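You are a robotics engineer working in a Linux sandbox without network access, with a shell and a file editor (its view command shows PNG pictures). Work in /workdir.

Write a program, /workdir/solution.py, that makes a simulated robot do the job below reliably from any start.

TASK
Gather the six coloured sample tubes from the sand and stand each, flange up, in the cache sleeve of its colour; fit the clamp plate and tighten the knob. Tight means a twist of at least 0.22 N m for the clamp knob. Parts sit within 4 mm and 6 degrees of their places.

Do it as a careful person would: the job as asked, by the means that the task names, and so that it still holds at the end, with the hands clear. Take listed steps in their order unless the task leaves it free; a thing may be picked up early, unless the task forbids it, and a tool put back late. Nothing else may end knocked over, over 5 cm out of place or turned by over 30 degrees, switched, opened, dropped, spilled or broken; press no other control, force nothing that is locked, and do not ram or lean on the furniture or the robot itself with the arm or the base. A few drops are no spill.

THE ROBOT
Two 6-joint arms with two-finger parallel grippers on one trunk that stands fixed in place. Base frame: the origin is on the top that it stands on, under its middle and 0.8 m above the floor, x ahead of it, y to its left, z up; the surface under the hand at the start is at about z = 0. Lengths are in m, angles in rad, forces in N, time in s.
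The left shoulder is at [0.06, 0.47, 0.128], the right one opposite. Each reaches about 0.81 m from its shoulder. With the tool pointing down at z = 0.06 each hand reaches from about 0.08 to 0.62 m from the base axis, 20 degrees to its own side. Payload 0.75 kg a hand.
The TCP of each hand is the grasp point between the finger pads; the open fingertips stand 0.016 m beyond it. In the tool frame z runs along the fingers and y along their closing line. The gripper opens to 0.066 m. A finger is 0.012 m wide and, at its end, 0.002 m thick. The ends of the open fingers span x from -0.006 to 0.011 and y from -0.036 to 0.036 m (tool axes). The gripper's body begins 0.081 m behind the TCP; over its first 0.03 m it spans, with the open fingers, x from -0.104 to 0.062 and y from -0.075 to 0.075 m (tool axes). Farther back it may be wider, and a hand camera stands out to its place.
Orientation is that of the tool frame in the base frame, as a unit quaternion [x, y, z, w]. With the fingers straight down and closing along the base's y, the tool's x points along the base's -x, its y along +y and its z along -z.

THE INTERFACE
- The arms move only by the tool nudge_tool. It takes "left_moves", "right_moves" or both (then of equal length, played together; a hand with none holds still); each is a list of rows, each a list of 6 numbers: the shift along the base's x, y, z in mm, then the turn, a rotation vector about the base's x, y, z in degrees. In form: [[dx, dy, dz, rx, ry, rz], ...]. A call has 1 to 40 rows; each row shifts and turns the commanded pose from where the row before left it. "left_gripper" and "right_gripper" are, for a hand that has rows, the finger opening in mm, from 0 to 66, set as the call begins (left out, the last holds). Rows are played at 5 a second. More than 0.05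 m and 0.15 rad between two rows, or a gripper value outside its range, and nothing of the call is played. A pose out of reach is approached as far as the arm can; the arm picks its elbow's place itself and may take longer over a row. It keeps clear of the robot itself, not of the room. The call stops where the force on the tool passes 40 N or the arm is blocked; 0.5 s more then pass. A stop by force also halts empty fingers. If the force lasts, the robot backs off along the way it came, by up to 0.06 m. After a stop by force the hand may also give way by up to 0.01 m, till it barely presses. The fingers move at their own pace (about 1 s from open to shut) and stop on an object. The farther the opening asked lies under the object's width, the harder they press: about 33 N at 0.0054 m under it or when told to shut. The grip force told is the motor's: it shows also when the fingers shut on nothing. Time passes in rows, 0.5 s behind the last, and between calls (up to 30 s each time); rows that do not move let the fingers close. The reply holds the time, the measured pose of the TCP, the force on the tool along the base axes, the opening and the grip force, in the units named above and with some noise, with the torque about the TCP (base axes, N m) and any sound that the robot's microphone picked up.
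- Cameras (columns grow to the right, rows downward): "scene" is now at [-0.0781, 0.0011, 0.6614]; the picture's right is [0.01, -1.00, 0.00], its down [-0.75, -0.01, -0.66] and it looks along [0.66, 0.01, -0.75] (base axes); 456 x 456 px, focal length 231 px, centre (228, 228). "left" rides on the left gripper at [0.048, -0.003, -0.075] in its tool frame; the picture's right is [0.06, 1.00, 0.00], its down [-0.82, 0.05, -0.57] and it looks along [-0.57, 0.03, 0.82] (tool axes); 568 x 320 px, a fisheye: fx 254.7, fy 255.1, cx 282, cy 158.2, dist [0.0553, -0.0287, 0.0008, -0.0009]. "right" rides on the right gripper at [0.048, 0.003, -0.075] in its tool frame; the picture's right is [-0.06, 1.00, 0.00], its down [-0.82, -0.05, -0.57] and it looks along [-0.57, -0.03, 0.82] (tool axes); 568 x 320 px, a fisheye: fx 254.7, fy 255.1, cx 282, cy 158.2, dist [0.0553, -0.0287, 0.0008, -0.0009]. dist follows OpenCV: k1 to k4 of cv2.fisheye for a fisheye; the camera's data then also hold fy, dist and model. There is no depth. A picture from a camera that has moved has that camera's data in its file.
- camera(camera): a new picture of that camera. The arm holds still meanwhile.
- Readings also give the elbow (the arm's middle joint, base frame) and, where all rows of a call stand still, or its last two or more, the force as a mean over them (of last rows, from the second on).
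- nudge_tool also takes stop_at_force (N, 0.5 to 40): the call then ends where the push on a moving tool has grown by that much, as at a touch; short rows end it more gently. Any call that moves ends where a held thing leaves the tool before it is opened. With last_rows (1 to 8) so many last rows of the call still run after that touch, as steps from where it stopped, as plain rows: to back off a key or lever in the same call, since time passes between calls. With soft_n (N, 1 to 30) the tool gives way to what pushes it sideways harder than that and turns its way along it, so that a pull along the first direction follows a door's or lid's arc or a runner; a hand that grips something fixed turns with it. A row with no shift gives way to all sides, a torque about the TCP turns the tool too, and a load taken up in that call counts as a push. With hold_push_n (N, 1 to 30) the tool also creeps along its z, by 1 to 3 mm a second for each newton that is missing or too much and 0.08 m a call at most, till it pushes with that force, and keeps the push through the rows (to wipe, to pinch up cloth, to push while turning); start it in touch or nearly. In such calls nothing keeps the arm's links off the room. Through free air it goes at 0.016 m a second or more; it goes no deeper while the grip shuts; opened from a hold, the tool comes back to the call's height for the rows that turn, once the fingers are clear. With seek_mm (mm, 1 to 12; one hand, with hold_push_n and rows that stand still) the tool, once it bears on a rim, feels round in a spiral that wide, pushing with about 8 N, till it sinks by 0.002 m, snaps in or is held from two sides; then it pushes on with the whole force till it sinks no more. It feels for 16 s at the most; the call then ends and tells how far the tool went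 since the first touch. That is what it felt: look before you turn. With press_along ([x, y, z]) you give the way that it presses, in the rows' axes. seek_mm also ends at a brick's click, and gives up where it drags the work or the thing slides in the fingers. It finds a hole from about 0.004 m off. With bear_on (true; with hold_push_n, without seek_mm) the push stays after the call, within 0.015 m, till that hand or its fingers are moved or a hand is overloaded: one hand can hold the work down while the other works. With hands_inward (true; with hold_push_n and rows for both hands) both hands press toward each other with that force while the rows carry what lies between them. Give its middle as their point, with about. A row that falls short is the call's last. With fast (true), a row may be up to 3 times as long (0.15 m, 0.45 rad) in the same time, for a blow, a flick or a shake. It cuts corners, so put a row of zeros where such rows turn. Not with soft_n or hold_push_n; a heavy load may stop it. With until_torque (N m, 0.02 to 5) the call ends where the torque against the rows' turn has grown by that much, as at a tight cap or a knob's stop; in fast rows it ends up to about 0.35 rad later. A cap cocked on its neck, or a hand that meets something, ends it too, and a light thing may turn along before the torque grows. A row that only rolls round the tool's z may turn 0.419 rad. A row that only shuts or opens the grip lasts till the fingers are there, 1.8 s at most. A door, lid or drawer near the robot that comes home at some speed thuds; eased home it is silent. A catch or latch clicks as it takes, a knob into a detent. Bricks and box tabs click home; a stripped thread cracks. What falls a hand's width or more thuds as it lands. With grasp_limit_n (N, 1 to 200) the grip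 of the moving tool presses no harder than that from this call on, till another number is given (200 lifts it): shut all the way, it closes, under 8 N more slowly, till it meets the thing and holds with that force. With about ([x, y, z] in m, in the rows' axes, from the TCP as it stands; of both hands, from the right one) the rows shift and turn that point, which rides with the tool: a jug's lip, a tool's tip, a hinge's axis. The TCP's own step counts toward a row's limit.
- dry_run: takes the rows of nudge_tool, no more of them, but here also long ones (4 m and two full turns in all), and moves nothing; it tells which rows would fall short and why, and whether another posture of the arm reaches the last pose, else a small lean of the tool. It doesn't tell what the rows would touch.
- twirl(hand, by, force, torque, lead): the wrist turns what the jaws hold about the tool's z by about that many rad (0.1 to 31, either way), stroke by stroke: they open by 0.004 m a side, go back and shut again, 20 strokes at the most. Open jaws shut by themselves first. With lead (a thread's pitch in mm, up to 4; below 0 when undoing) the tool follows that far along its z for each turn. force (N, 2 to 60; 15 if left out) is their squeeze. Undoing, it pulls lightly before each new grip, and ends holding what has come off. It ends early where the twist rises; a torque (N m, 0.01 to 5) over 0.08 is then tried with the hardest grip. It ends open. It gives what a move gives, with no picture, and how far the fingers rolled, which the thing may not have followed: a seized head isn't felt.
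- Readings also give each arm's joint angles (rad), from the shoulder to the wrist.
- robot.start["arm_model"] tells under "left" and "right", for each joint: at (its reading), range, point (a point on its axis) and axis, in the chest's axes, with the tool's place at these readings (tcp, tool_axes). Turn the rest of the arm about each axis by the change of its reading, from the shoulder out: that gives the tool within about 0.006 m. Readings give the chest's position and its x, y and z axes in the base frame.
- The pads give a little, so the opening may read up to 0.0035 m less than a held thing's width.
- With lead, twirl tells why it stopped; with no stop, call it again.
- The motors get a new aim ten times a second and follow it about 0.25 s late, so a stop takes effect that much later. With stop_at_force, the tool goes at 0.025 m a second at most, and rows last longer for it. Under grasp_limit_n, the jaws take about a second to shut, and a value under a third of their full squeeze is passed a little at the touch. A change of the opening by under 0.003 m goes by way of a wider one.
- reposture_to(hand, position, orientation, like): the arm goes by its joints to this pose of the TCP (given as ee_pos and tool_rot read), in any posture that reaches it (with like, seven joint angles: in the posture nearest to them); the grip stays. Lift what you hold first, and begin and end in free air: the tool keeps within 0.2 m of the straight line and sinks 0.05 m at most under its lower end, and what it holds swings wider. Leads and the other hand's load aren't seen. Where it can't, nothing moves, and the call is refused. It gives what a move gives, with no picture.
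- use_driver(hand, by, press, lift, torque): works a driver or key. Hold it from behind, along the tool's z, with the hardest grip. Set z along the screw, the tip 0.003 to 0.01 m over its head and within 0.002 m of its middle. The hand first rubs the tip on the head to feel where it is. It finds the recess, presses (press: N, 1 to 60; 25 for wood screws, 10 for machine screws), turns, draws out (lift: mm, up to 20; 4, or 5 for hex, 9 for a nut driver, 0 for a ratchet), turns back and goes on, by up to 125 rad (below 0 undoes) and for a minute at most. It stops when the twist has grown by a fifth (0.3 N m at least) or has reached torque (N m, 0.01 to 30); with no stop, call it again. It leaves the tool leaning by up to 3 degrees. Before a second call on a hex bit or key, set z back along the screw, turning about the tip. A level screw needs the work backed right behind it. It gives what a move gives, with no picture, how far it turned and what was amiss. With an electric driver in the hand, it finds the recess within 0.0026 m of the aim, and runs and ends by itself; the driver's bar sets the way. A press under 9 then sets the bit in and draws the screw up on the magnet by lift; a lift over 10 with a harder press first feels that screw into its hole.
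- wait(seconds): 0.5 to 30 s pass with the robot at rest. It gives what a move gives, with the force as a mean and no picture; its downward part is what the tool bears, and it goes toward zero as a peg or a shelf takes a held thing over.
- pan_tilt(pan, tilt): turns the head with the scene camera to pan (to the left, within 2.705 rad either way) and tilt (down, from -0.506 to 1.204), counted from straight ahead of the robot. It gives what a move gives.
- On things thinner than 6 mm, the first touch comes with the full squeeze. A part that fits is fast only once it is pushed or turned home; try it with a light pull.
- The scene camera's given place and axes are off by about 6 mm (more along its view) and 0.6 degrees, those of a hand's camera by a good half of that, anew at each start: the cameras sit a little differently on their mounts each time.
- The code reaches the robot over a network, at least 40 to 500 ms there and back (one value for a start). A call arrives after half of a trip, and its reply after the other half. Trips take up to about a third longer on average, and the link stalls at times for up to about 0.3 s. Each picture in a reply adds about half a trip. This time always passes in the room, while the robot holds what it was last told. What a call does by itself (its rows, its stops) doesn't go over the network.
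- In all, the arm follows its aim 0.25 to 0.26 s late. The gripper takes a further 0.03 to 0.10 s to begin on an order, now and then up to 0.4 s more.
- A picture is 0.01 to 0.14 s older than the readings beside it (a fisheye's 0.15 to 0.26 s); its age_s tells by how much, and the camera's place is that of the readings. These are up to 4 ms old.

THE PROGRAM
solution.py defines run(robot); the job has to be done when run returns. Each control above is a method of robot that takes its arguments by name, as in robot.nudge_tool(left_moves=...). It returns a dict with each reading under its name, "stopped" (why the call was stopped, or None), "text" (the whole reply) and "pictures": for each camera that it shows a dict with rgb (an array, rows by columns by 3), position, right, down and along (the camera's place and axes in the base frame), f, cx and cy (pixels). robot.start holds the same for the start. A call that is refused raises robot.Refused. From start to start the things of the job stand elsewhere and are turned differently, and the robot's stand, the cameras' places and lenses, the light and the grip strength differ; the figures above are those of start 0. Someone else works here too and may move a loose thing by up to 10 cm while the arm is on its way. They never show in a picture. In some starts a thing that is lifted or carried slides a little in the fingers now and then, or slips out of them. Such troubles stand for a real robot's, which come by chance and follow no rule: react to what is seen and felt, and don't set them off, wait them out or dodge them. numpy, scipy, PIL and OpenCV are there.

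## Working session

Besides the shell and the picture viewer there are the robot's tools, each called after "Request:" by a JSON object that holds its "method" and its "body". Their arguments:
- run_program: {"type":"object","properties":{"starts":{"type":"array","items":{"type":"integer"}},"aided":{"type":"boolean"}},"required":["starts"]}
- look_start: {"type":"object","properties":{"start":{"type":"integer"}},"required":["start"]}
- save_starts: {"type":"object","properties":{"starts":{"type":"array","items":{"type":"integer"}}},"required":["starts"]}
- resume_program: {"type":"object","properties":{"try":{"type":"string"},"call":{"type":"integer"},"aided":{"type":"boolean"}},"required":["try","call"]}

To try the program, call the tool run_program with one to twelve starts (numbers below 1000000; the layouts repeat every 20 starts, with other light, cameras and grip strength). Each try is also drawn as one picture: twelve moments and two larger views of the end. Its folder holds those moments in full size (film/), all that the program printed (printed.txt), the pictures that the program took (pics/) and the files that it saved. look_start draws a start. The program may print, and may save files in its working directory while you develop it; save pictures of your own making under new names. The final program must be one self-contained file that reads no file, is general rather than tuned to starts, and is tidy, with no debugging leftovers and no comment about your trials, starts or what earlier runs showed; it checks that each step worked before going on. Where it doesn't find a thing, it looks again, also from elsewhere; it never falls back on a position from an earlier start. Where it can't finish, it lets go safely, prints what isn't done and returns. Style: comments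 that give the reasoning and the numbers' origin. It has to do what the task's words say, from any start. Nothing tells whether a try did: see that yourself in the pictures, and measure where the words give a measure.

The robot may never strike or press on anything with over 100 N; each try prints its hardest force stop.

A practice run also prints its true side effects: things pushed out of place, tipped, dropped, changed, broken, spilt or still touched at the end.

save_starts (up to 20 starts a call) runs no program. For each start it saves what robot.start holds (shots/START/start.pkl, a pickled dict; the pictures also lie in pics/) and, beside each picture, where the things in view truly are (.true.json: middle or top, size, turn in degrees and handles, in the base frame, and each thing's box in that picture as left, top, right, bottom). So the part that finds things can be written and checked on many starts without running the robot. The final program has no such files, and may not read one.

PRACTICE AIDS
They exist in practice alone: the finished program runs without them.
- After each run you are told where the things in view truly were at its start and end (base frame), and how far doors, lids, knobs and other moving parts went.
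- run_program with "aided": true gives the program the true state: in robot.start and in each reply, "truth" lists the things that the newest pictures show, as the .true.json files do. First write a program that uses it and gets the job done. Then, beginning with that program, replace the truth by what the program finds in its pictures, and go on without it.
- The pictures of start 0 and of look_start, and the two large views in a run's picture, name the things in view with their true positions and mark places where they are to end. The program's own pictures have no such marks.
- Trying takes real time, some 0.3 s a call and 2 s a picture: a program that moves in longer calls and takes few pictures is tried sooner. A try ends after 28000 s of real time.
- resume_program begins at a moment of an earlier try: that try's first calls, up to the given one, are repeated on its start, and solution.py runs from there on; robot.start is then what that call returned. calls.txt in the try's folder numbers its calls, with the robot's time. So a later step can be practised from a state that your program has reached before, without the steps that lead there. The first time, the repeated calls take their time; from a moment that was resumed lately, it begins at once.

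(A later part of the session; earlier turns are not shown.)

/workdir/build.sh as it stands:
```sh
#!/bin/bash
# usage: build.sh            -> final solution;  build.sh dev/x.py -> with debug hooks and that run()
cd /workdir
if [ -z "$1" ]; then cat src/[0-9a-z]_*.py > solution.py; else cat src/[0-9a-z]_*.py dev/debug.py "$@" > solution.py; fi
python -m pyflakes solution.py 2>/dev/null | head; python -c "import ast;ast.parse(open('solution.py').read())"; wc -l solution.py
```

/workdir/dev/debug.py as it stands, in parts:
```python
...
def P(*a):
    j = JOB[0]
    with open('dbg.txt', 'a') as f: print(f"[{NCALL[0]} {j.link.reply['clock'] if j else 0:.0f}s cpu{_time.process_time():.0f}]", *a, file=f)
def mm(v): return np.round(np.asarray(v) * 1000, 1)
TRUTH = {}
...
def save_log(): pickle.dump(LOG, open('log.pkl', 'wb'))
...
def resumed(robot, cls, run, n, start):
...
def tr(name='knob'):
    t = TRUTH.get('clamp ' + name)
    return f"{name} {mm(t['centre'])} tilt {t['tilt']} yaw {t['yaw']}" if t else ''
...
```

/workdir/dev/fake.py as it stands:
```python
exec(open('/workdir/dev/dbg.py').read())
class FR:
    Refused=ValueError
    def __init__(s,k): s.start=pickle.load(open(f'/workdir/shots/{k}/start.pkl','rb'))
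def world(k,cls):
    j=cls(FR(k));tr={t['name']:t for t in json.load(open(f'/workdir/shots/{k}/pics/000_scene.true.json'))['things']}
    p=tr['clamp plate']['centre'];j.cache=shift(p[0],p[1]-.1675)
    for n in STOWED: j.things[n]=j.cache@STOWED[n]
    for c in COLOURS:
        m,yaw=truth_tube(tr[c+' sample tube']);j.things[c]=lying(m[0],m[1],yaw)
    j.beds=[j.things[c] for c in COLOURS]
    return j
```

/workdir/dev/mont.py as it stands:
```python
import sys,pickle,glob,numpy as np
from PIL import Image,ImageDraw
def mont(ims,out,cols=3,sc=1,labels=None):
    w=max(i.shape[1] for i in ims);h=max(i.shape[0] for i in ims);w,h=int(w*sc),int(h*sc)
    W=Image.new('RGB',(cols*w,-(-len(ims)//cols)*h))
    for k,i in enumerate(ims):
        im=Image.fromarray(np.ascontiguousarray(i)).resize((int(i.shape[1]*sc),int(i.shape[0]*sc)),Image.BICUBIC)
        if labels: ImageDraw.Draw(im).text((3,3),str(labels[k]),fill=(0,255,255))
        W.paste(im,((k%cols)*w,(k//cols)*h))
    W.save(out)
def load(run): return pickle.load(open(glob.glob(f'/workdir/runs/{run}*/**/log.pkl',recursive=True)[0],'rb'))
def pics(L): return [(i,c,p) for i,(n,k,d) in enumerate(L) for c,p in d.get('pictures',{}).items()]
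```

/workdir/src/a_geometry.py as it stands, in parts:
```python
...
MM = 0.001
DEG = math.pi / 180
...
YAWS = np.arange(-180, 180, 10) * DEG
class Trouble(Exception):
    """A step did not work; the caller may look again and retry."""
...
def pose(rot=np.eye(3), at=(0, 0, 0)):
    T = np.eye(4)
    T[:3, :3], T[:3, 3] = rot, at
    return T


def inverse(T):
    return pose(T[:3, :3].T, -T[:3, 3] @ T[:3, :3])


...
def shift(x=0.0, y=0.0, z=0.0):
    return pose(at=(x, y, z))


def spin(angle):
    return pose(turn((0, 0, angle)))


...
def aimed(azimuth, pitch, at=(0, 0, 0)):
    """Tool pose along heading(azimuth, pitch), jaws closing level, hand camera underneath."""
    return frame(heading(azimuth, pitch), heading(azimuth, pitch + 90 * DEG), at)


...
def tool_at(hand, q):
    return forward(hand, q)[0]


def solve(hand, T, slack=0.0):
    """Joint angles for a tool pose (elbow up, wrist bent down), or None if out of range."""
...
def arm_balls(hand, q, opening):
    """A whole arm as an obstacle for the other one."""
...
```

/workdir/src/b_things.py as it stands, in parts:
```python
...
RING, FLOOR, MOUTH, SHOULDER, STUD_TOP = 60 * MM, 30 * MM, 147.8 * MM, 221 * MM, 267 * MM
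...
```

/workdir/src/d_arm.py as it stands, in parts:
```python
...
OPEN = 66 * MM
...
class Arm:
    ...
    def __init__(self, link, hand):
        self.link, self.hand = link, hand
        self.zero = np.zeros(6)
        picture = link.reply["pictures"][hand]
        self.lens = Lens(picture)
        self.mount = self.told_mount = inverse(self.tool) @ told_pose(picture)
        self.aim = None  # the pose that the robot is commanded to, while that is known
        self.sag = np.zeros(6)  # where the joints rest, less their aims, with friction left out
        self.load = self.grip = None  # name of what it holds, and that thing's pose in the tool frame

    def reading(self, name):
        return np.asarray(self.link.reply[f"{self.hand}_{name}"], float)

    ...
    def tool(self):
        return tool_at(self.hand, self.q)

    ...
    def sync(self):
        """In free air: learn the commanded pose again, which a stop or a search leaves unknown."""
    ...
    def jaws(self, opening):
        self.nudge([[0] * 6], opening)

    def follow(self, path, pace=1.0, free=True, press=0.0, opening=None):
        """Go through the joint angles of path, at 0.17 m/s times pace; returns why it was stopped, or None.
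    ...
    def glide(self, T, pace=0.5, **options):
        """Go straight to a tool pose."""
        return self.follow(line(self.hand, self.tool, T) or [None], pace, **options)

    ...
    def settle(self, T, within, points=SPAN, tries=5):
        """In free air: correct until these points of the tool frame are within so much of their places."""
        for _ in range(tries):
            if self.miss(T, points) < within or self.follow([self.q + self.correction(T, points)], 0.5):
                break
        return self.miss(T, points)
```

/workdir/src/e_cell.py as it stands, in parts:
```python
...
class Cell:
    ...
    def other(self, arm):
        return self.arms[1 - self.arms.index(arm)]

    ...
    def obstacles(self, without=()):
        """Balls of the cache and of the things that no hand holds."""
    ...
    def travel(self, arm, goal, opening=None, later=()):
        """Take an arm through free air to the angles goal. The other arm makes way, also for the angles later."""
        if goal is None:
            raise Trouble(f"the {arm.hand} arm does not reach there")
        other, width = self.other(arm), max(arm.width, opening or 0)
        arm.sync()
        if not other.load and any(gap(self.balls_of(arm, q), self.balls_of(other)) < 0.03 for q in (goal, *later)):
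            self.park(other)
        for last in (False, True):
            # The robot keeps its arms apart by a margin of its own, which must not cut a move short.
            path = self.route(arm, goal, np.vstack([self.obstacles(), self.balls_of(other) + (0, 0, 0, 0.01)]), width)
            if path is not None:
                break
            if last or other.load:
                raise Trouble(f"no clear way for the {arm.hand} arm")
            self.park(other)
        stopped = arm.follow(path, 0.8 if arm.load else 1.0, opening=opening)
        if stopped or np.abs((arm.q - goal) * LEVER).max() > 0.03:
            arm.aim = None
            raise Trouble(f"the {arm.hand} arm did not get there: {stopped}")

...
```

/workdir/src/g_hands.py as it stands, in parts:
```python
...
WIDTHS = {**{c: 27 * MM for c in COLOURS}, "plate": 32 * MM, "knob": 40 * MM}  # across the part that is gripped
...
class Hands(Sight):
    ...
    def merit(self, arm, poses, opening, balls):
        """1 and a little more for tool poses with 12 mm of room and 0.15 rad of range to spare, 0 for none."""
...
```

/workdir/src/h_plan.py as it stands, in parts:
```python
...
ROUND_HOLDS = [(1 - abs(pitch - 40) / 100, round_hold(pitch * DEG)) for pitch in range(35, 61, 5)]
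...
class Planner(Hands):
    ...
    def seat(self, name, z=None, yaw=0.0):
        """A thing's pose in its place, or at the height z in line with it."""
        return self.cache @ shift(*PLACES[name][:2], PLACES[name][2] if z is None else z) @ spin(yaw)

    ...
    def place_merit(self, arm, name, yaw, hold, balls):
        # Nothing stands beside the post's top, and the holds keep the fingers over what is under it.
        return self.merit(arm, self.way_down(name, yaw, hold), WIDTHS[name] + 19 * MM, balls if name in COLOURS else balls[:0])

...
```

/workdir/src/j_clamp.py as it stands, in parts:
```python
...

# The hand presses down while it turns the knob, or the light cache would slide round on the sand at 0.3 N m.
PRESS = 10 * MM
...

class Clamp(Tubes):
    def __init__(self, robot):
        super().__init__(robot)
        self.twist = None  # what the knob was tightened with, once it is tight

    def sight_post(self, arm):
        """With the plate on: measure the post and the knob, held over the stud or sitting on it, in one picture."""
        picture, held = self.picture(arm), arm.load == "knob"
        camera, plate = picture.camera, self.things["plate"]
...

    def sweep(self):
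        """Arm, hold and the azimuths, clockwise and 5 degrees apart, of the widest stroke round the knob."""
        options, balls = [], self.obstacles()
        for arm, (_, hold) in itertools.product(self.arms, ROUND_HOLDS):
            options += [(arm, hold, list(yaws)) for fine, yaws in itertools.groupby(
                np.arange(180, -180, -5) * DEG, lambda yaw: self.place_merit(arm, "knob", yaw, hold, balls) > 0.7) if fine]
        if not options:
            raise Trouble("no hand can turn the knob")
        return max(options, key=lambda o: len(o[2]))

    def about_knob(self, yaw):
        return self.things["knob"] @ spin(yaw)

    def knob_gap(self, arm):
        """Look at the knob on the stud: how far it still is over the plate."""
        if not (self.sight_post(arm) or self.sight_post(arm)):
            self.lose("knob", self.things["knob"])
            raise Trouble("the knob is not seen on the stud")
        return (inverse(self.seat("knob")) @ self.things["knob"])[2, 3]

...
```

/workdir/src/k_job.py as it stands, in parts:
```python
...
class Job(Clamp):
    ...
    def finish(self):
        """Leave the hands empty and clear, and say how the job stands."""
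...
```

```bash
cd /workdir && cat src/h_plan.py src/i_tubes.py; for s in 22 27 29 33; do echo == $s; grep -E "stroke " runs/024_start$s/dbg.txt | grep -v checkpoint | tail -7 | cut -c1-330; done
```

```text
# ---------------------------------------------------------------- which hand, which hold, which order

def tube_hold(tilt, side, at=148 * MM, roll=0.0, over=9 * MM):
    """Tool pose in a lying tube's frame, leaning toward the flange by tilt and round the tube by roll.

    The camera may be on either side. At 148 mm from the tip the pads span both collars, and 9 mm over
    the sand the open fingertips pass over the crumbs, which are up to 8 mm high.
    """
    T = frame(heading(roll, tilt), side * heading(roll, tilt + 90 * DEG), at * UP) @ shift(x=-2.5 * MM)
    world = lying(0, 0, 0) @ T
    tips = apply(world, MM * np.array([(x, y, 16) for x in (-6, 11) for y in (-22, 22)]))
    return T @ shift(z=(tips[:, 2].min() - over) / -world[2, 2])


def round_hold(pitch, side=1):
    """Tool pose in the frame of plate or knob, along its x axis and dipping by pitch; side 1 has the camera below.

    The pads' middle is on the axis, at the height that keeps the fingertips 6 mm over the underside or,
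    when they come from below, 3.5 mm under the knob's top.
    """
    height = np.interp(pitch, (-45 * DEG, 35 * DEG), (9.5 * MM, 17.5 * MM))
    return frame(heading(0, pitch), side * heading(0, pitch + 90 * DEG), height * UP) @ shift(-2.5 * MM, 0, -9 * MM)


def sides(T):
    """A thing's pose, turned about its axis so that x points each way that the hand may come: from above if it lies."""
    if abs(T[2, 2]) < 0.1 and T[2, 3] < FLOOR:
        return [frame(T[:3, 2], -UP, T[:3, 3])]
    return [T @ spin(yaw) for yaw in YAWS]


# Holds with their worth. The more the tool leans, the less of the pads is on a tube. The arms cannot point
# straight down over the post, so plate and knob are held from the side, where a dip of 40 degrees reaches best.
TUBE_HOLDS = [(worth, tube_hold(tilt * DEG, side))
              for worth, tilt in ((1, 0), (1, 12), (0.9, 24), (0.75, 36)) for side in (1, -1)]
ROUND_HOLDS = [(1 - abs(pitch - 40) / 100, round_hold(pitch * DEG)) for pitch in range(35, 61, 5)]
HOLDS = {**{c: TUBE_HOLDS for c in COLOURS}, "plate": ROUND_HOLDS, "knob": ROUND_HOLDS}
# More holds, which serve only to shift a thing or to turn it over.
AWKWARD_HOLDS = [(0.7 * math.cos(tilt * DEG) - abs(roll) / 100, tube_hold(tilt * DEG, side, at * MM, roll * DEG, 5 * MM))
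                 for tilt in (-55, -40, -20, 0, 20, 40, 55) for side in (1, -1) for at in (55, 95, 148) for roll in (-18, 0, 18)]
SHIFTING = {**{c: AWKWARD_HOLDS for c in COLOURS},
            **{name: [(0.8, round_hold(pitch * DEG, side)) for pitch in pitches for side in (1, -1)]
               for name, pitches in (("plate", (60, 80)), ("knob", (-60, -45, 0, 60, 80)))}}
RELAY = 0.45  # laying a thing down to grasp it anew is worth as much as a cramped grasp
# The height at which each thing is brought over its place, 25 mm clear of the sleeve or the stud.
HOVER = {name: (MOUTH if name in COLOURS else STUD_TOP) + 25 * MM for name in SHAPES}


class Planner(Hands):
    def __init__(self, robot):
        super().__init__(robot)
        self.ways = {}
        self.beds = []  # the tubes' first poses
        self.tried = collections.Counter()  # grasps per thing, arm and hold
        self.turns = collections.Counter()  # attempts per thing and number of things done

    def seat(self, name, z=None, yaw=0.0):
        """A thing's pose in its place, or at the height z in line with it."""
        return self.cache @ shift(*PLACES[name][:2], PLACES[name][2] if z is None else z) @ spin(yaw)

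    def way_down(self, name, yaw, hold):
        """Tool poses at a thing's place, halfway up and hovering."""
        return [self.seat(name, z, yaw) @ hold for z in np.linspace(PLACES[name][2], HOVER[name], 3)]

    def place_merit(self, arm, name, yaw, hold, balls):
        # Nothing stands beside the post's top, and the holds keep the fingers over what is under it.
        return self.merit(arm, self.way_down(name, yaw, hold), WIDTHS[name] + 19 * MM, balls if name in COLOURS else balls[:0])

    def list_ways(self):
        """All ways to put each thing in its place, with their merit at the bare cache and beside each standing tube."""
        bare = moved(self.cache, CACHE_BALLS)
        heads = {c: moved(self.seat(c), TUBE_BALLS[TUBE_BALLS[:, 2] > MOUTH - FLOOR - 0.02]) for c in COLOURS}
        for name in SHAPES:
            self.ways[name] = []
            for arm, (k, (worth, hold)), yaw in itertools.product(self.arms, enumerate(HOLDS[name]), YAWS):
                merit = worth * self.place_merit(arm, name, yaw, hold, bare)
                if merit:
                    beside = {c: self.place_merit(arm, name, yaw, hold, heads[c]) for c in COLOURS if name in COLOURS}
                    self.ways[name].append((arm, k, merit, beside))

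    def open_ways(self, name, done):
        """Merit of the best way to a thing's place for each arm and hold, with the tubes done standing."""
        best = collections.defaultdict(float)
        for arm, k, merit, beside in self.ways[name]:
            best[arm, k] = max(best[arm, k], min([merit] + [beside[c] for c in done if c in beside]))
        return {key: merit for key, merit in best.items() if merit}

    def best_side(self, arm, name, T, hold, balls):
        """Merit of a hold on a thing at T from the best side, and the thing's pose turned to that side."""
        return max(((self.grasp_merit(arm, name, side, hold, balls)[0], side) for side in sides(T)), key=lambda o: o[0])

    def best_grasp(self, name, T, ways, balls):
        """Merit, arm, hold and side of the best grasp on a thing at T that also takes it to its place."""
        options = []
        for (arm, k), way in ways.items():
            merit, side = self.best_side(arm, name, T, HOLDS[name][k][1], balls)
            options.append((min(merit, way) + 0.01 * merit * way, arm, k, side))
        # A hold that has been tried yields to one that is nearly as good.
        return max(options, key=lambda o: o[0] * 0.85 ** self.tried[name, o[1], o[2]], default=(0, None, None, None))

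    def next_tube(self):
        """The first tube of the best order: a standing tube may bar a sleeve, and a lying one a grasp."""
        loose = frozenset(COLOURS) - self.done
        fixed = self.obstacles(loose)

        @functools.cache
        def grasp(colour, arm, k, other, lies):
            balls = fixed if other == colour else moved(self.things[other] if lies else self.seat(other), TUBE_BALLS)
            return self.best_side(arm, colour, self.things[colour], TUBE_HOLDS[k][1], balls)[0]

        @functools.cache
        def order(left):
            # Laying a tube down anew is easier the fewer others lie about.
            options, relay = [], RELAY * (1 - 0.05 * len(left))
            for colour in sorted(left):
                merit = max((min(way, max(relay * way, min(grasp(colour, *key, c, c in left) for c in loose)))
                             for key, way in self.open_ways(colour, set(COLOURS) - left).items()), default=0)
                # A tube that keeps giving trouble lets another one go first.
                merit *= max(0.05, 0.5 ** max(self.turns[colour, len(COLOURS) - len(left)] - 1, 0))
                options.append((math.log(merit + 1e-3) + order(left - {colour})[0], colour))
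            return max(options, default=(0, None))

        return order(loose)[1]

    def spots(self, name):
        """Lists of poses to lay a thing down in: where the tubes lay, as there are no crumbs there, else between."""
        beds = [(*apply(T, TUBE_LENGTH / 2 * UP)[:2], math.atan2(T[1, 2], T[0, 2])) for T in self.beds]
        if name in COLOURS:
            yield [lying(x, y, yaw + flip) for x, y, yaw in beds for flip in (0, math.pi)]
        else:
            yield [T for x, y, _ in beds for T in resting(name, x, y)]
        # The sand is known to reach as far as the tubes lay.
        edges = ConvexHull(np.vstack([moved(T, TUBE_BALLS)[:, :2] for T in self.beds])).equations
        grid = itertools.product(np.arange(0.1, 0.6, 0.05), np.arange(-0.4, 0.4, 0.05))
        yield [T for at in grid for T in resting(name, *at)
               if (landmarks(name, T)[:, :2] @ edges[:, :2].T + edges[:, 2]).max() < 0]

    def lay_spot(self, name, holds):
        """Where to lay a thing so that it can be taken to its place from there: the spot and the entry of holds.

        holds lists the (merit, arm, tool pose in the thing's frame, ...) with which it may be laid down.
        """
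        balls, ways, options = self.obstacles([name]), self.open_ways(name, self.done), [(0,)]
        ways = {key: way for key, way in ways.items() if way > 0.8 * max(ways.values())}
        for spots in self.spots(name):
            for spot in spots:
                free = gap(moved(spot, BALLS[name]), balls)
                onward = self.best_grasp(name, spot, ways, balls)[0] if free > 0.02 else 0
                for entry in holds if onward > 0.2 else ():
                    merit, side = self.best_side(entry[1], name, spot, inverse(in_jaws(inverse(entry[2]))), balls)
                    options.append((min(merit, onward, entry[0]) * (1 + 3 * min(free, 0.06)), side, entry))
            best = max(options, key=lambda o: o[0])
            if best[0] > RELAY * max(entry[0] for entry in holds):
                break
        if not best[0]:
            raise Trouble(f"no place to lay the {name} down")
        return best[1:]

    def fetch(self, name):
        """Pick a thing up so that it can be put in its place, and return that arm.

        Where no grasp allows that, it is laid down where one does, and None is returned.
        """
        balls, T, ways = self.around(name), self.things[name], self.open_ways(name, self.done)
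        merit, arm, k, side = self.best_grasp(name, T, ways, balls)
        self.turns[name, len(self.done)] += 1
        if merit < RELAY * max(ways.values(), default=1):
            holds = [(worth * grasp, a, hold, at) for a in self.arms for worth, hold in HOLDS[name] + SHIFTING[name]
                     for grasp, at in [self.best_side(a, name, T, hold, balls)]]
            holds = sorted((entry for entry in holds if entry[0] > 1.2 * merit), key=lambda entry: -entry[0])[:8]
            if holds:
                spot, (_, arm, hold, self.things[name]) = self.lay_spot(name, holds)
                self.take(arm, name, hold)
                self.lay(arm, spot)
                return None
        if not merit:
            self.lose(name, T)
            raise Trouble(f"no hand can take the {name}")
        self.tried[name, arm, k] += 1
        self.things[name] = side
        self.take(arm, name, HOLDS[name][k][1])
        return arm


# ---------------------------------------------------------------- the tubes

class Tubes(Planner):
    def best_yaw(self, arm):
        """From which side the load is best put in its place as it sits in the jaws now, turning the hand little."""
        balls, hold = self.obstacles(), inverse(arm.grip)
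        options = [(self.place_merit(arm, arm.load, yaw, hold, balls), yaw) for yaw in np.arange(-180, 180, 5) * DEG]
        merit, yaw = max(options, key=lambda o: o[0] + 0.01 * (self.seat(arm.load, None, o[1]) @ hold)[:3, 1] @ arm.tool[:3, 1])
        if merit < 0.15:
            raise Trouble(f"the {arm.load} sits too badly in the jaws")
        return yaw

    def stand(self, arm):
        """Bring the tube in the jaws over its sleeve, and lower it into that under the other hand's camera."""
        colour, watcher = arm.load, self.other(arm)
        points = apply(self.seat(colour, MOUTH), np.outer(np.linspace(-0.03, 0.17, 9), UP))
        for _ in range(4):
            yaw = self.best_yaw(arm)
            postures = [solve(arm.hand, T) for T in self.way_down(colour, yaw, inverse(arm.grip))]
            self.travel(arm, postures[-1], later=postures)
            self.station(arm, points, postures)
            if (self.watch(arm, watcher) and self.place_merit(arm, colour, yaw, inverse(arm.grip), self.obstacles()) > 0.15
                    and self.enter(arm, yaw)):
                break
        else:
            raise Trouble(f"the {colour} tube does not go into its sleeve")
        arm.glide(self.seat(colour, FLOOR - 1 * MM, yaw) @ inverse(arm.grip), 0.3, free=False)
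        self.leave(arm, self.seat(colour), watcher)

    def enter(self, arm, yaw):
        """Lower the tip 25 mm into the sleeve, whose bore leaves 1.5 mm all round; returns whether it is seen there."""
        above, inside = (self.seat(arm.load, MOUTH + z, yaw) @ inverse(arm.grip) for z in (8 * MM, -25 * MM))
        arm.glide(above, 0.3)
        arm.settle(above, 1.5 * MM, apply(arm.grip, [(0, 0, 0), (0.02, 0, 0.08), (0, 0.02, 0.08)]))
        self.check_load(arm)
        arm.glide(inside, 0.15, free=False)
        self.watch(arm, self.other(arm))
        aside, height = self.in_line(arm)
        if height < MOUTH - 12 * MM and aside < 8 * MM:
            return True
        self.lift_clear(arm)
        return False

    def in_line(self, arm):
        """How far the load's lower end is beside the axis of its place, and how high."""
        x, y, z = (inverse(self.seat(arm.load, 0)) @ arm.tool @ arm.grip)[:3, 3]
        return math.hypot(x, y), z

    def lift_clear(self, arm):
        """Draw the load up, if it may be in its sleeve or on the post."""
        aside, height = self.in_line(arm)
        if aside < 0.04 and height < HOVER[arm.load] - 5 * MM:
            arm.glide(shift(z=HOVER[arm.load] - height) @ arm.tool, 0.3, free=False)

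    def leave(self, arm, T, watcher):
        """Let go of the load at T. It is done once watcher's camera sees it there, within the task's 4 mm."""
        name = arm.load
        self.release(arm, T)
        picture = self.picture(watcher)
        camera, others = picture.camera, self.bodies(name)
        fit = Fit(picture, lambda x: (camera @ small(x[:6]), [(SHAPES[name], T @ small(x[6:])), *others]),
                  np.r_[[1.5 * MM] * 3, [0.3 * DEG] * 3, 1 * MM, 1 * MM, 8 * MM, DEG, DEG, 1e-5], 2)
        if fit.share[0] < FAIR or fit.found[0] < 12 or abs(fit.x[8]) > 4 * MM:
            self.lose(name, T)
            raise Trouble(f"the {name} is not seen in its place")
        self.done.add(name)
== 22
[440 1443s cpu461] stroke right 100 -5 False median 0.02 [8, 2, 8] knob [460. -35. 258.] tilt 0 yaw 129.0
[449 1467s cpu462] stroke right 100 -5 False median 0.02 [10, 1, 2] knob [460. -35. 258.] tilt 0 yaw 22.0
[476 1534s cpu463] stroke right 100 -5 True median 0.02 [-3, -1, -2, 18, 6, 11, 2, -11, -9, 1, 7, 7, -5, 2, -9, 1, 5, -1, -3, 2, 9] knob [460. -35. 257.] tilt 0 yaw -81.0
[503 1602s cpu463] stroke right 100 -5 True median 0.02 [12, 13, 13, 7, 16, 12, -11, -1, 17, -1, 3, 3, -4, 3, -10, -3, 12, 5, 13, 20, 23] knob [460. -35. 257.] tilt 0 yaw -165.0
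[530 1668s cpu464] stroke right 100 -5 True median 0.03 [5, 8, 13, 17, 37, 34, 11, -2, 20, -11, 6, -7, 16, -6, 10, 22, 13, 10, 15, 32, 23] knob [466. -48. 257.] tilt 0 yaw 166.0
[559 1737s cpu465] stroke right 100 -5 True median 0.03 [9, 23, 19, 24, 11, -5, 30, -18, 13, 42, -6, -8, 7, 25, -3, 10, 25, 20, 13, 24, 6] knob [471. -72. 257.] tilt 0 yaw 144.0
[588 1809s cpu465] stroke right 100 -5 True median 0.05 [20, 5, 20, 20, 21, 13, 2, 14, 17, 0, 34, 34, -1, 5, 12, -2, 9, 10, 12, 1, 2] knob [468. -99. 257.] tilt 0 yaw 120.0
== 27
[419 1435s cpu484] stroke right 115 -15 False median 0.05 [12, -3, 7, 15] knob [409. -35. 258.] tilt 0 yaw -132.0
[451 1516s cpu485] stroke right 115 -15 True median 0.06 [14, 18, 15, 20, 7, 21, 19, 19, 9, 11, 17, -3, -8, -8, -6, 3, -4, 10, 7, 2, 6, 6, 7, 0, 14, 5] knob [409. -35. 258.] tilt 0 yaw 90.0
[483 1598s cpu485] stroke right 115 -15 True median 0.06 [-1, 9, 11, 3, 8, 18, 21, 14, 16, 1, 5, 5, -7, -3, -7, -5, 8, -6, 7, -4, -5, 3, 2, 1, 12, 14] knob [409. -34. 257.] tilt 0 yaw -35.0
[515 1679s cpu486] stroke right 115 -15 True median 0.06 [5, 13, 10, -9, 16, 7, 14, 14, -12, 16, 6, -3, -5, 5, 14, 2, 19, 18, 15, 25, 14, 22, 33, 24, 39, 11] knob [409. -34. 257.] tilt 0 yaw -147.0
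[548 1763s cpu487] stroke right 115 -15 True median 0.08 [20, 40, 32, 23, 31, 9, 19, 2, 1, 20, 22, 22, 26, 13, 3, 8, 14, 24, 22, 39, 35, 16, 24, 36, 22, 27] knob [419. -56. 257.] tilt 0 yaw -173.0
[582 1850s cpu488] stroke right 115 -15 True median 0.09 [18, 42, 25, 18, -5, 17, 29, 21, 20, 8, 9, 29, 43, 41, -1, 33, 24, 31, 19, 4, 29, 24, 21, 29, 33, 33] knob [416. -93. 257.] tilt 0 yaw 154.0
[798 3017s cpu1144] stroke right 175 20 True median 0.0 [28, 11, 33, 36, 43, 13, 20, 31, 17, 33] knob [ 416. -102.  257.] tilt 0 yaw 146.0
== 29
[434 1512s cpu488] stroke right 115 -10 False median 0.08 [14, 8, 12, 3] knob [409. -34. 258.] tilt 0 yaw -175.0
[444 1540s cpu489] stroke right 115 -10 False median 0.08 [14, -5, 14, -8] knob [409. -34. 257.] tilt 0 yaw 60.0
[475 1620s cpu490] stroke right 115 -10 True median 0.08 [17, 16, 14, 15, 13, 15, 14, 2, 22, -5, 2, -5, 8, 5, 0, 4, 15, -2, 11, 9, 9, 11, 7, 10, 10] knob [410. -34. 257.] tilt 0 yaw -60.0
[506 1701s cpu491] stroke right 115 -10 True median 0.09 [2, -6, 22, 16, 22, 28, 24, 42, 28, 20, 14, 10, 1, 41, 23, 9, 10, 29, 9, 16, 25, 24, 23, 30, 43] knob [410. -35. 257.] tilt 0 yaw -130.0
[538 1784s cpu491] stroke right 115 -10 True median 0.1 [28, 25, 20, 29, 40, 45, 7, 13, -2, 1, -10, -6, -4, 12, 43, 20, 27, 25, 28, 20, 26, 28, 3, 24, 37] knob [420. -52. 257.] tilt 0 yaw -150.0
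[571 1870s cpu492] stroke right 115 -10 True median 0.1 [2, 24, 29, 37, 20, 28, 15, 20, 13, -9, -6, 17, -9, -1, 13, 4, 9, 7, 17, 15, 15, 7, 9, 16, 16] knob [422. -83. 257.] tilt 0 yaw 179.0
[1096 4820s cpu2167] stroke right 160 20 True median 0.0 [-15, 19, 32, 32, 8, 9, 24, 26, 30, 16, 19] knob [421. -98. 257.] tilt 0 yaw 167.0
== 33
[423 1616s cpu451] stroke right 100 -5 False median 0.05 [3, 4, 11] knob [459. -35. 259.] tilt 0 yaw -34.0
[432 1644s cpu451] stroke right 100 -5 False median 0.05 [-2, -2, -1] knob [459. -35. 258.] tilt 0 yaw -139.0
[441 1672s cpu452] stroke right 100 -5 False median 0.05 [-4, 2, 9] knob [459. -36. 258.] tilt 0 yaw 116.0
[468 1754s cpu453] stroke right 100 -5 True median 0.05 [10, 14, 3, 7, 6, 9, 7, -2, 10, -11, 7, 6, 9, 1, 12, 7, 3, 10, 11, 6, 11] knob [459. -36. 258.] tilt 0 yaw 11.0
[495 1835s cpu453] stroke right 100 -5 True median 0.05 [1, 0, 11, 12, 9, 1, -6, -7, -4, 9, 6, -1, -2, 3, 8, 14, 18, 4, 16, 13, 3] knob [459. -36. 257.] tilt 0 yaw -92.0
[522 1917s cpu454] stroke right 100 -5 True median 0.06 [12, 16, 15, 12, 12, 9, 3, 3, 9, 17, 19, 0, 8, 18, 4, 23, 27, 10, 34, 25, 39] knob [459. -37. 257.] tilt 0 yaw 165.0
[534 1947s cpu455] stroke right 100 -5 True median 0.07 [-2, 19, 30, 13, 41, 34] knob [465. -46. 257.] tilt 0 yaw 154.0
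```

```bash
cd /workdir/dev && cat dbg.py; cat > t9.py <<'EOF'
exec(open('/workdir/dev/dbg.py').read())
import sys,re
# compare twist estimators over the free careful strokes
for s in (22,27,29,33,20,26,21,23,24):
    d=f'/workdir/runs/024_start{s}'
    L=pickle.load(open(d+'/log.pkl','rb'))
    ends=[(int(l[1:].split()[0]),l.split()[4],'True' in l) for l in open(d+'/dbg.txt') if '] stroke ' in l]
    strokes=[]
    for (a,_,_),(b,hand,close) in zip(ends,ends[1:]):
        if not close: continue
        st=pickle.load(open(f'{d}/state_{b}.pkl','rb')); A=st['arms'][hand=='right']; K=st['things']['knob'][:3,3]
        rows=[]
        for name,k,r in L[a:b]:
            if name=='nudge_tool' and r[hand+'_grip_width']<.045 and hand+'_gripper' not in k:
                T=tool_at(hand,np.delete(r[hand+'_joint angles'],2)+A['zero'])
                F=np.array(r[hand+'_ft_force']);M=np.array(r[hand+'_torque'])
                rows.append((M[2],M[2]+np.cross(T[:3,3]-K,F)[2],*F,*M[:2]))
        strokes.append(np.array(rows[1:-1]))
        if len(strokes)==2: break
    print(s,hand,[len(x) for x in strokes])
    if len(strokes)==2:
        n=min(map(len,strokes),)-5
        for c in (0,1):
            print('  ',c,'std',[x[:n,c].std().round(3) for x in strokes],'mean',[x[:n,c].mean().round(3) for x in strokes],'diff/sqrt2',((strokes[0][:n,c]-strokes[1][:n,c]).std()/2**.5).round(3))
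        X=np.vstack([x[:n] for x in strokes]);print('   F mean',X[:,2:].mean(0).round(2),'std',X[:,2:].std(0).round(2))
EOF
python t9.py; python - <<'EOF'
import pickle
L=pickle.load(open('/workdir/runs/024_start22/log.pkl','rb'))
print(L[460][0],L[460][1]);print(L[460][2]['text'])
EOF
```

```text
import sys,pickle,glob,json,time
sys.path.insert(0,'/workdir/dev')
from mont import *
for _f in sorted(glob.glob('/workdir/src/[a-y]_*.py')): exec(compile(open(_f).read(),_f,'exec'))
np.set_printoptions(precision=4,suppress=True,linewidth=200)
def overlay(pic,bodies,sc=3,count=None,flip=True,crop=True):
    im=cv2.resize((pic.rgb*255).astype(np.uint8),None,fx=sc,fy=sc,interpolation=cv2.INTER_CUBIC);U=[]
    for i in range(count or len(bodies)):
        E=Edges(pic,bodies,i,3);w=E.match(np.zeros(len(E.uv)),.8)[1]/E.weight;U.append(E.uv)
        for u,ww in zip(E.uv,w): cv2.circle(im,tuple(np.round((u+.5)*sc-.5).astype(int).tolist()),1,(0,255,255) if ww>.5 else (255,0,255),-1)
    U=np.vstack(U)
    if crop and len(U):
        a=np.maximum((U.min(0)-20)*sc,0).astype(int);b=((U.max(0)+20)*sc).astype(int);im=im[a[1]:b[1],a[0]:b[0]]
    return im[::-1,::-1] if flip and pic.lens.bend is not None else im
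def truth_tube(t):
    a=math.radians(t['yaw']-90);b=math.radians(t['tilt'])
    return np.array(t['centre']),a
22 right [21, 21]
   0 std [np.float64(0.075), np.float64(0.087)] mean [np.float64(0.009), np.float64(0.043)] diff/sqrt2 0.073
   1 std [np.float64(0.079), np.float64(0.088)] mean [np.float64(0.011), np.float64(0.045)] diff/sqrt2 0.08
   F mean [-1.31 -2.36  2.96 -0.06 -0.06] std [2.37 2.02 2.12 0.13 0.12]
27 right [26, 26]
   0 std [np.float64(0.094), np.float64(0.084)] mean [np.float64(0.08), np.float64(0.042)] diff/sqrt2 0.057
   1 std [np.float64(0.093), np.float64(0.086)] mean [np.float64(0.088), np.float64(0.047)] diff/sqrt2 0.058
   F mean [-0.87 -2.55  3.26 -0.05 -0.07] std [2.04 1.83 1.82 0.14 0.18]
29 right [25, 25]
   0 std [np.float64(0.077), np.float64(0.122)] mean [np.float64(0.085), np.float64(0.18)] diff/sqrt2 0.111
   1 std [np.float64(0.082), np.float64(0.121)] mean [np.float64(0.087), np.float64(0.182)] diff/sqrt2 0.116
   F mean [ 0.48 -2.03  2.47 -0.13 -0.11] std [2.1  2.21 2.02 0.15 0.18]
33 right [21, 21]
   0 std [np.float64(0.058), np.float64(0.064)] mean [np.float64(0.059), np.float64(0.034)] diff/sqrt2 0.065
   1 std [np.float64(0.063), np.float64(0.067)] mean [np.float64(0.066), np.float64(0.039)] diff/sqrt2 0.07
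   F mean [ 2.43  1.92  3.58 -0.01 -0.09] std [1.78 1.82 2.37 0.15 0.24]
20 left [18, 18]
   0 std [np.float64(0.058), np.float64(0.047)] mean [np.float64(-0.022), np.float64(0.038)] diff/sqrt2 0.06
   1 std [np.float64(0.068), np.float64(0.049)] mean [np.float64(-0.019), np.float64(0.051)] diff/sqrt2 0.067
   F mean [ 0.97 -2.11  2.53 -0.12 -0.03] std [1.86 2.85 2.71 0.24 0.2 ]
26 left [19, 19]
   0 std [np.float64(0.062), np.float64(0.097)] mean [np.float64(-0.02), np.float64(0.018)] diff/sqrt2 0.086
   1 std [np.float64(0.065), np.float64(0.101)] mean [np.float64(-0.017), np.float64(0.021)] diff/sqrt2 0.091
   F mean [ 0.06 -0.58  3.24  0.01 -0.01] std [1.67 2.14 2.62 0.18 0.13]
21 right [25, 25]
   0 std [np.float64(0.079), np.float64(0.136)] mean [np.float64(0.061), np.float64(0.138)] diff/sqrt2 0.107
   1 std [np.float64(0.081), np.float64(0.144)] mean [np.float64(0.068), np.float64(0.144)] diff/sqrt2 0.111
   F mean [ 0.5  -0.75  3.68 -0.06 -0.06] std [1.71 1.95 2.23 0.17 0.26]
23 left [20, 20]
   0 std [np.float64(0.085), np.float64(0.093)] mean [np.float64(0.024), np.float64(0.026)] diff/sqrt2 0.067
   1 std [np.float64(0.089), np.float64(0.097)] mean [np.float64(0.028), np.float64(0.026)] diff/sqrt2 0.073
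   F mean [-2.14  1.83  3.73 -0.07  0.12] std [1.35 2.4  2.54 0.17 0.17]
24 right [26, 26]
   0 std [np.float64(0.08), np.float64(0.108)] mean [np.float64(0.06), np.float64(0.067)] diff/sqrt2 0.072
   1 std [np.float64(0.077), np.float64(0.108)] mean [np.float64(0.063), np.float64(0.068)] diff/sqrt2 0.075
   F mean [-1.93 -2.68  3.7  -0.07 -0.11] std [1.78 1.54 1.88 0.13 0.23]
nudge_tool {'right_moves': [[-1.5171997637494772, 1.1341479293234535, 8.114654199065486, 1.7853576567272371, -1.3073977272760853, -0.1656740564948702], [-0.12558376648874603, -0.017098795957154467, -0.2683594416417745, -0.1595436411313428, 0.16667736873120648, -0.4883796033125218], [-0.17857294936668433, -0.03444757769899276, -0.3535048063481039, -0.24268770317104274, 0.25552982803478275, -0.8225682467757416], [-0.1672630307488765, -0.04724692925597851, -0.2688236510952069, -0.2523477065846883, 0.27019367493005153, -0.9995490241716927], [-0.12096478276518718, -0.04864255682299201, -0.09865307523881928, -0.20924269777264107, 0.2308943470099157, -1.0108620107115338], [-0.06935027368443203, -0.03785225615526855, 0.048091248780191, -0.14096580883540763, 0.1627872302534923, -0.8492814370484313], [-0.029318859410931708, -0.02023054216335196, 0.08576189736086981, -0.06985165668671243, 0.0849010304026594, -0.5119523983560124], [-0.007880102783963672, -0.006192802702115197, 0.038071878650791646, -0.020813731556887014, 0.026190464045373212, -0.1709811221699239], [0.0, 0.0, 0.0, 6.578961419574335e-16, -9.210072662276583e-16, -2.162468644586358e-15], [0.0, 0.0, 0.0, 6.578961419574335e-16, -9.210072662276583e-16, -2.162468644586358e-15], [1.7420322825248968, -0.7643122606323105, -8.123354689952622, -0.6490394426850872, 0.6781562498688593, -0.023892010394426136]]}
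clock: 1494.1
left_ee_pos: [0.2413, 0.331, 0.3037]
left_tool_rot: [0.367, 0.93, -0.023, -0.004]
left_ft_force: [-0.2, -0.7, -0.1]
left_torque: [0.0, 0.02, -0.01]
left_grip_width: 0.066
left_grip_force: 0.1
left_joint angles: [0.614, -0.401, 0.0, 1.717, 0.047, 1.824, -0.127]
left_elbow: [0.0078, 0.5071, 0.4244]
right_ee_pos: [0.4617, -0.0463, 0.2741]
right_tool_rot: [-0.397, 0.785, 0.232, 0.416]
right_ft_force: [-0.9, 0.5, 5.1]
right_torque: [-0.15, -0.06, -0.09]
right_grip_width: 0.0382
right_grip_force: 19.2
right_joint angles: [0.747, 0.209, 0.0, 1.447, 0.382, 0.539, -0.421]
right_elbow: [0.1464, -0.3909, 0.4088]
right joints allow a turn about the tool's z of: [3.491, -2.618]
chest position: [0.0, -0.0, 0.1279]
chest axes: [[1.0, 0.0, 0.0001], [0.0, 1.0, 0.0], [-0.0001, 0.0, 1.0]]
head pan, tilt: [-0.096, 0.864]
```

```bash
cd /workdir/dev && cat v1.py | head -20; cat m2.py; python - <<'EOF'
import pickle,cv2,numpy as np
ims=[]
for n in (7,11,13,15,17,20):
    d=pickle.load(open(f'/workdir/runs/024_start29/pic_{n}.pkl','rb'))
    ims.append(d['data']['rgb'][::-1,::-1,::-1])
cv2.imwrite('/workdir/v/a.png',np.vstack([np.hstack(ims[i:i+2]) for i in (0,2,4)]))
EOF
```

```text
exec(open('fake.py').read())
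def loadpic(run,n,cls=None):
    d=pickle.load(open(f'/workdir/runs/{run}/pic_{n}.pkl','rb'));k=int(run.split('start')[1])
    j=(cls or Job)(FR(k if k<20 else 0));s=d['state']
    j.cache,j.things,j.head=s['cache'],dict(s['things']),s['head'];j.__dict__.update(s['extra'])
    for a,x in zip(j.arms,s['arms']): a.__dict__.update(x)
    j.link.reply=d['reply']
    if d['arm']:
        arm=[a for a in j.arms if a.hand==d['arm']][0];o=j.other(arm)
        p=Picture(d['data'],d['camera'],gripper(arm.tool,arm.width)[:2]+gripper(o.tool,o.width))
    else: arm=None;p=Picture(d['data'],d['camera'],[x for a in j.arms for x in gripper(a.tool,a.width)])
    return j,arm,p,d
from mont import *
import re
fs=sorted(glob.glob(f'/workdir/runs/{sys.argv[1]}*/pic_*.pkl'),key=lambda f:int(re.findall(r'pic_(\d+)',f)[0]))
num=lambda f:int(re.findall(r'pic_(\d+)',f)[0])
if len(sys.argv)>3: fs=[f for f in fs if num(f) in set(map(int,sys.argv[3].split(',')))] if ',' in sys.argv[3] else [f for f in fs if int(sys.argv[3].split('-')[0])<=num(f)<=int(sys.argv[3].split('-')[1])]
D=[pickle.load(open(f,'rb')) for f in fs]
sc=float(sys.argv[2]) if len(sys.argv)>2 else 1
mont([d['data']['rgb'][::-1,::-1] if d['arm'] else d['data']['rgb'][100:420] for d in D],'/workdir/v/a.png',cols=max(1,int(3.01/sc)),sc=sc,labels=[(num(f),d['arm']) for f,d in zip(fs,D)])
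```

View /workdir/v/a.png

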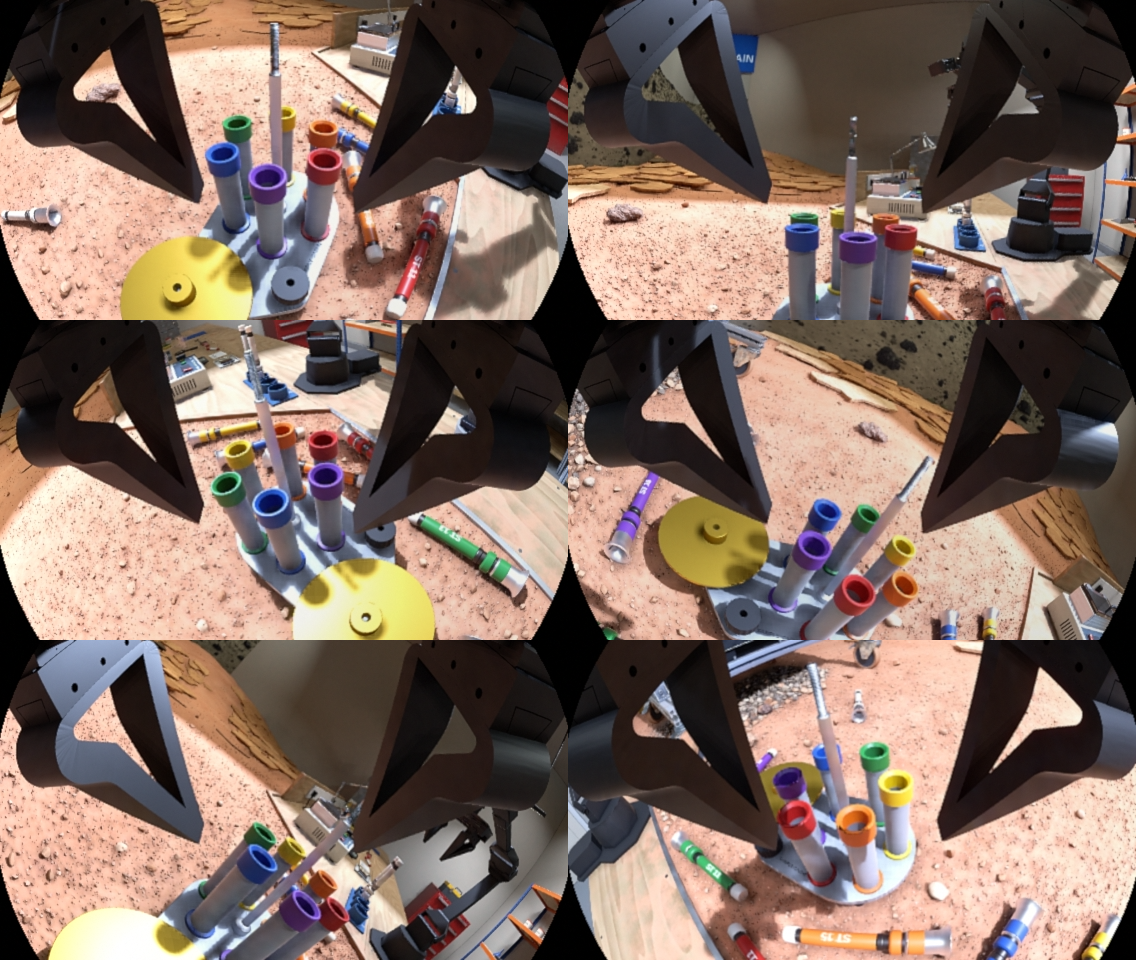

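```bash
cd /workdir && cp -r src src_bak_024 && cd dev && cat ed.py && python - <<'EOF'
from ed import *
import re
p='/workdir/src/j_clamp.py'
s=open(p).read()
a=s.index('# The hand presses down while'); b=s.index('class Clamp')
s=s[:a]+'''# The light cache would slide round on the sand at about 0.3 N m, so the other hand holds it down: its shut fingertips
# bear on this free spot of the foot, aiming so much lower that they press with some 12 N.
BRACE, PRESS = np.array([0, 0.115, FLOOR]), 20 * MM
STRAINED, AMPLE = 0.17, 0.4


'''+s[b:]
a=s.index('    def sweep(self):'); b=s.index('    def about_knob')
s=s[:a]+'''    def brace_pose(self, arm, balls):
        """The roomiest and steepest tool pose with the shut fingertips on the foot, or None."""
        poses = [self.cache @ aimed(azimuth, pitch * DEG, BRACE) @ spin(roll) @ shift(z=-16 * MM)
                 for azimuth, pitch, roll in itertools.product(YAWS[::2], (60, 70, 80), YAWS[::9])]
        merits = [self.merit(arm, [shift(z=z) @ T for z in (0.02, 0.06)], 0, balls) * -T[2, 2] for T in poses]
        return poses[np.argmax(merits)] if max(merits) > 0.5 else None

    def sweep(self):
        """The widest stroke round the knob that leaves the other hand room to hold the cache, else the widest of all.

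        Returns the arm, its hold, the stroke's azimuths, clockwise and 5 degrees apart, and the other hand's pose.
        """
        options, balls = [], self.obstacles()
        for arm, (_, hold) in itertools.product(self.arms, ROUND_HOLDS):
            options += [(arm, hold, list(yaws)) for fine, yaws in itertools.groupby(
                np.arange(180, -180, -5) * DEG, lambda yaw: self.place_merit(arm, "knob", yaw, hold, balls) > 0.7) if fine]
        if not options:
            raise Trouble("no hand can turn the knob")
        options.sort(key=lambda o: -len(o[2]))
        for arm, hold, yaws in (o for o in options if len(o[2]) > 12):
            swept = [arm_balls(arm.hand, solve(arm.hand, self.seat("knob", None, yaw) @ hold), OPEN) + (0, 0, 0, 0.015)
                     for yaw in yaws[::4] + yaws[-1:]]
            brace = self.brace_pose(self.other(arm), np.vstack([balls, *swept]))
            if brace is not None:
                return arm, hold, yaws, brace
        return *options[0], None

    @contextlib.contextmanager
    def bracing(self, arm, T):
        """Hold the cache down meanwhile with this arm at the pose T, if there is one."""
        if T is None:
            yield
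            return
        self.travel(arm, solve(arm.hand, shift(z=0.06) @ T, 0.1), 0)
        try:
            arm.glide(shift(z=0.01) @ T, 0.3)
            arm.settle(shift(z=0.01) @ T, 2 * MM, tries=2)
            arm.bearing = True
            arm.glide(shift(z=-2 * MM) @ T, 0.15, free=False)
            arm.follow([arm.q], 0.15, free=False, press=PRESS)
            yield
        finally:
            arm.bearing = False
            arm.glide(shift(z=0.06) @ T, 0.3, free=False)

'''+s[b:]
open(p,'w').write(s)
p='/workdir/src/d_arm.py'
s=open(p).read()
s=s.replace('''        self.load = self.grip = None  # name of what it holds, and that thing's pose in the tool frame
''','''        self.load = self.grip = None  # name of what it holds, and that thing's pose in the tool frame
        self.bearing = False  # whether it holds the cache down
''')
open(p,'w').write(s)
p='/workdir/src/e_cell.py'
s=open(p).read()
s=s.replace('''        arm.sync()
        if not other.load and any(''','''        busy = other.load or other.bearing
        arm.sync()
        if not busy and any(''').replace("if last or other.load:","if last or busy:")
open(p,'w').write(s)
EOF
cat > /workdir/dev/x9.py <<'EOF'

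# experiment: braced strokes, all careful, well past the seat
STARTS = {}
def run(robot):
    key = open('/workdir/dev/x9.txt').read().split()
    clock = robot.start['clock']
    for s in (20, 22, 26, 27, 29, 33, 21, 24, 25):
        L = pickle.load(open(f'/workdir/runs/024_start{s}/log.pkl', 'rb'))
        n = [i + 1 for i, l in enumerate(L) if abs(l[2].get('clock', -1) - clock) < 0.06 and np.allclose(l[2].get('right_joint angles', 0), robot.start['right_joint angles'], atol=3e-3) and os.path.exists(f'/workdir/runs/024_start{s}/state_{i+1}.pkl')]
        if n: break
    j = resumed(robot, Job, f'024_start{s}', n[0], s % 20)
    DATA = []
    try:
        for a in j.arms:
            if np.linalg.norm(a.tool[:3, 3] - j.things['knob'][:3, 3]) < 0.05:
                a.jaws(OPEN); a.glide(shift(z=0.035) @ a.tool, 0.3, free=False)
        arm, hold, yaws, brace = j.sweep()
        o = j.other(arm)
        P('sweep', arm.hand, np.degrees(yaws)[[0, -1]], brace)
        with j.bracing(o, brace):
            j.travel(arm, solve(arm.hand, shift(z=0.035) @ j.about_knob(yaws[0]) @ hold, 0.1), OPEN)
            arm.glide(j.about_knob(yaws[0]) @ hold, 0.3)
            hot = 0
            for i in range(12):
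                over = j.knob_gap(arm)
                arm.settle(j.about_knob(yaws[0]) @ hold, 2 * MM, tries=2)
                if i: arm.jaws(0)
                out, back = ([solve(arm.hand, j.about_knob(yaw) @ h, 0.15) for yaw in yaws] for h in (inverse(j.about_knob(yaws[0])) @ arm.tool, hold))
                rows = []
                for k in range(1, len(yaws)):
                    arm.follow([out[k]], 0.25, free=False, press=float(key[0]) * MM * (i > 0))
                    kn, pl = TRUTH.get('clamp knob'), TRUTH.get('clamp plate')
                    rows.append(dict(k=k, q=arm.q, goal=out[k], M=arm.reading('torque'), F=arm.reading('ft_force'), w=arm.width, oF=o.reading('ft_force'), oT=o.tool[:3, 3], knob=dict(kn), plate=dict(pl), K=j.things['knob']))
                    tw = [r['M'][2] for r in rows]
                    if i and (hot or (len(tw) > 3 and np.mean(tw[-4:]) > 0.3)): hot += 1
                    if hot > int(key[1]): break
                DATA.append(rows)
                P('STROKE', i, 'over', mm(over), [round(r['M'][2] * 100) for r in rows], 'rel', [round((r['knob']['yaw'] - r['plate']['yaw']) % 360) for r in rows], tr('plate'), 'w', mm(arm.width), 'oF', o.reading('ft_force'), mm(o.tool[:3, 3]))
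                arm.follow([out[k]], 0.25, free=False)
                arm.jaws(WIDTHS['knob'] + 18 * MM)
                arm.sync()
                arm.follow(back[k::-1])
                if hot > int(key[1]): break
            j.knob_gap(arm)
            arm.jaws(OPEN); arm.glide(shift(z=0.035) @ arm.tool, 0.3, free=False)
        j.finish()
    finally:
        save_log(); pickle.dump(DATA, open('data.pkl', 'wb'))
EOF
echo "0 30" > /workdir/dev/x9.txt; cd /workdir && ./build.sh dev/x9.py; sed -n 1,3p runs/024_start29/calls.txt; sed -n 442,447p runs/024_start29/calls.txt | cut -c1-150
```

```text
import glob
def sub(path, old, new, count=1):
    path = path if path.startswith('/') else '/workdir/' + path
    s = open(path).read()
    assert old in s, (path, old)
    open(path, 'w').write(s.replace(old, new, count))
def anysub(old,new):
    fs=[f for f in glob.glob('/workdir/src/*.py') if old in open(f).read()]
    assert len(fs)==1,(old,fs);sub(fs[0],old,new)
2264 solution.py
1 0.9 s reposture_to
2 4.1 s nudge_tool
3 5.0 s reposture_to
442 1532.4 s nudge_tool
443 1533.7 s nudge_tool
444 1540.1 s nudge_tool
445 1540.3 s camera
446 1542.5 s nudge_tool
447 1544.3 s nudge_tool
```

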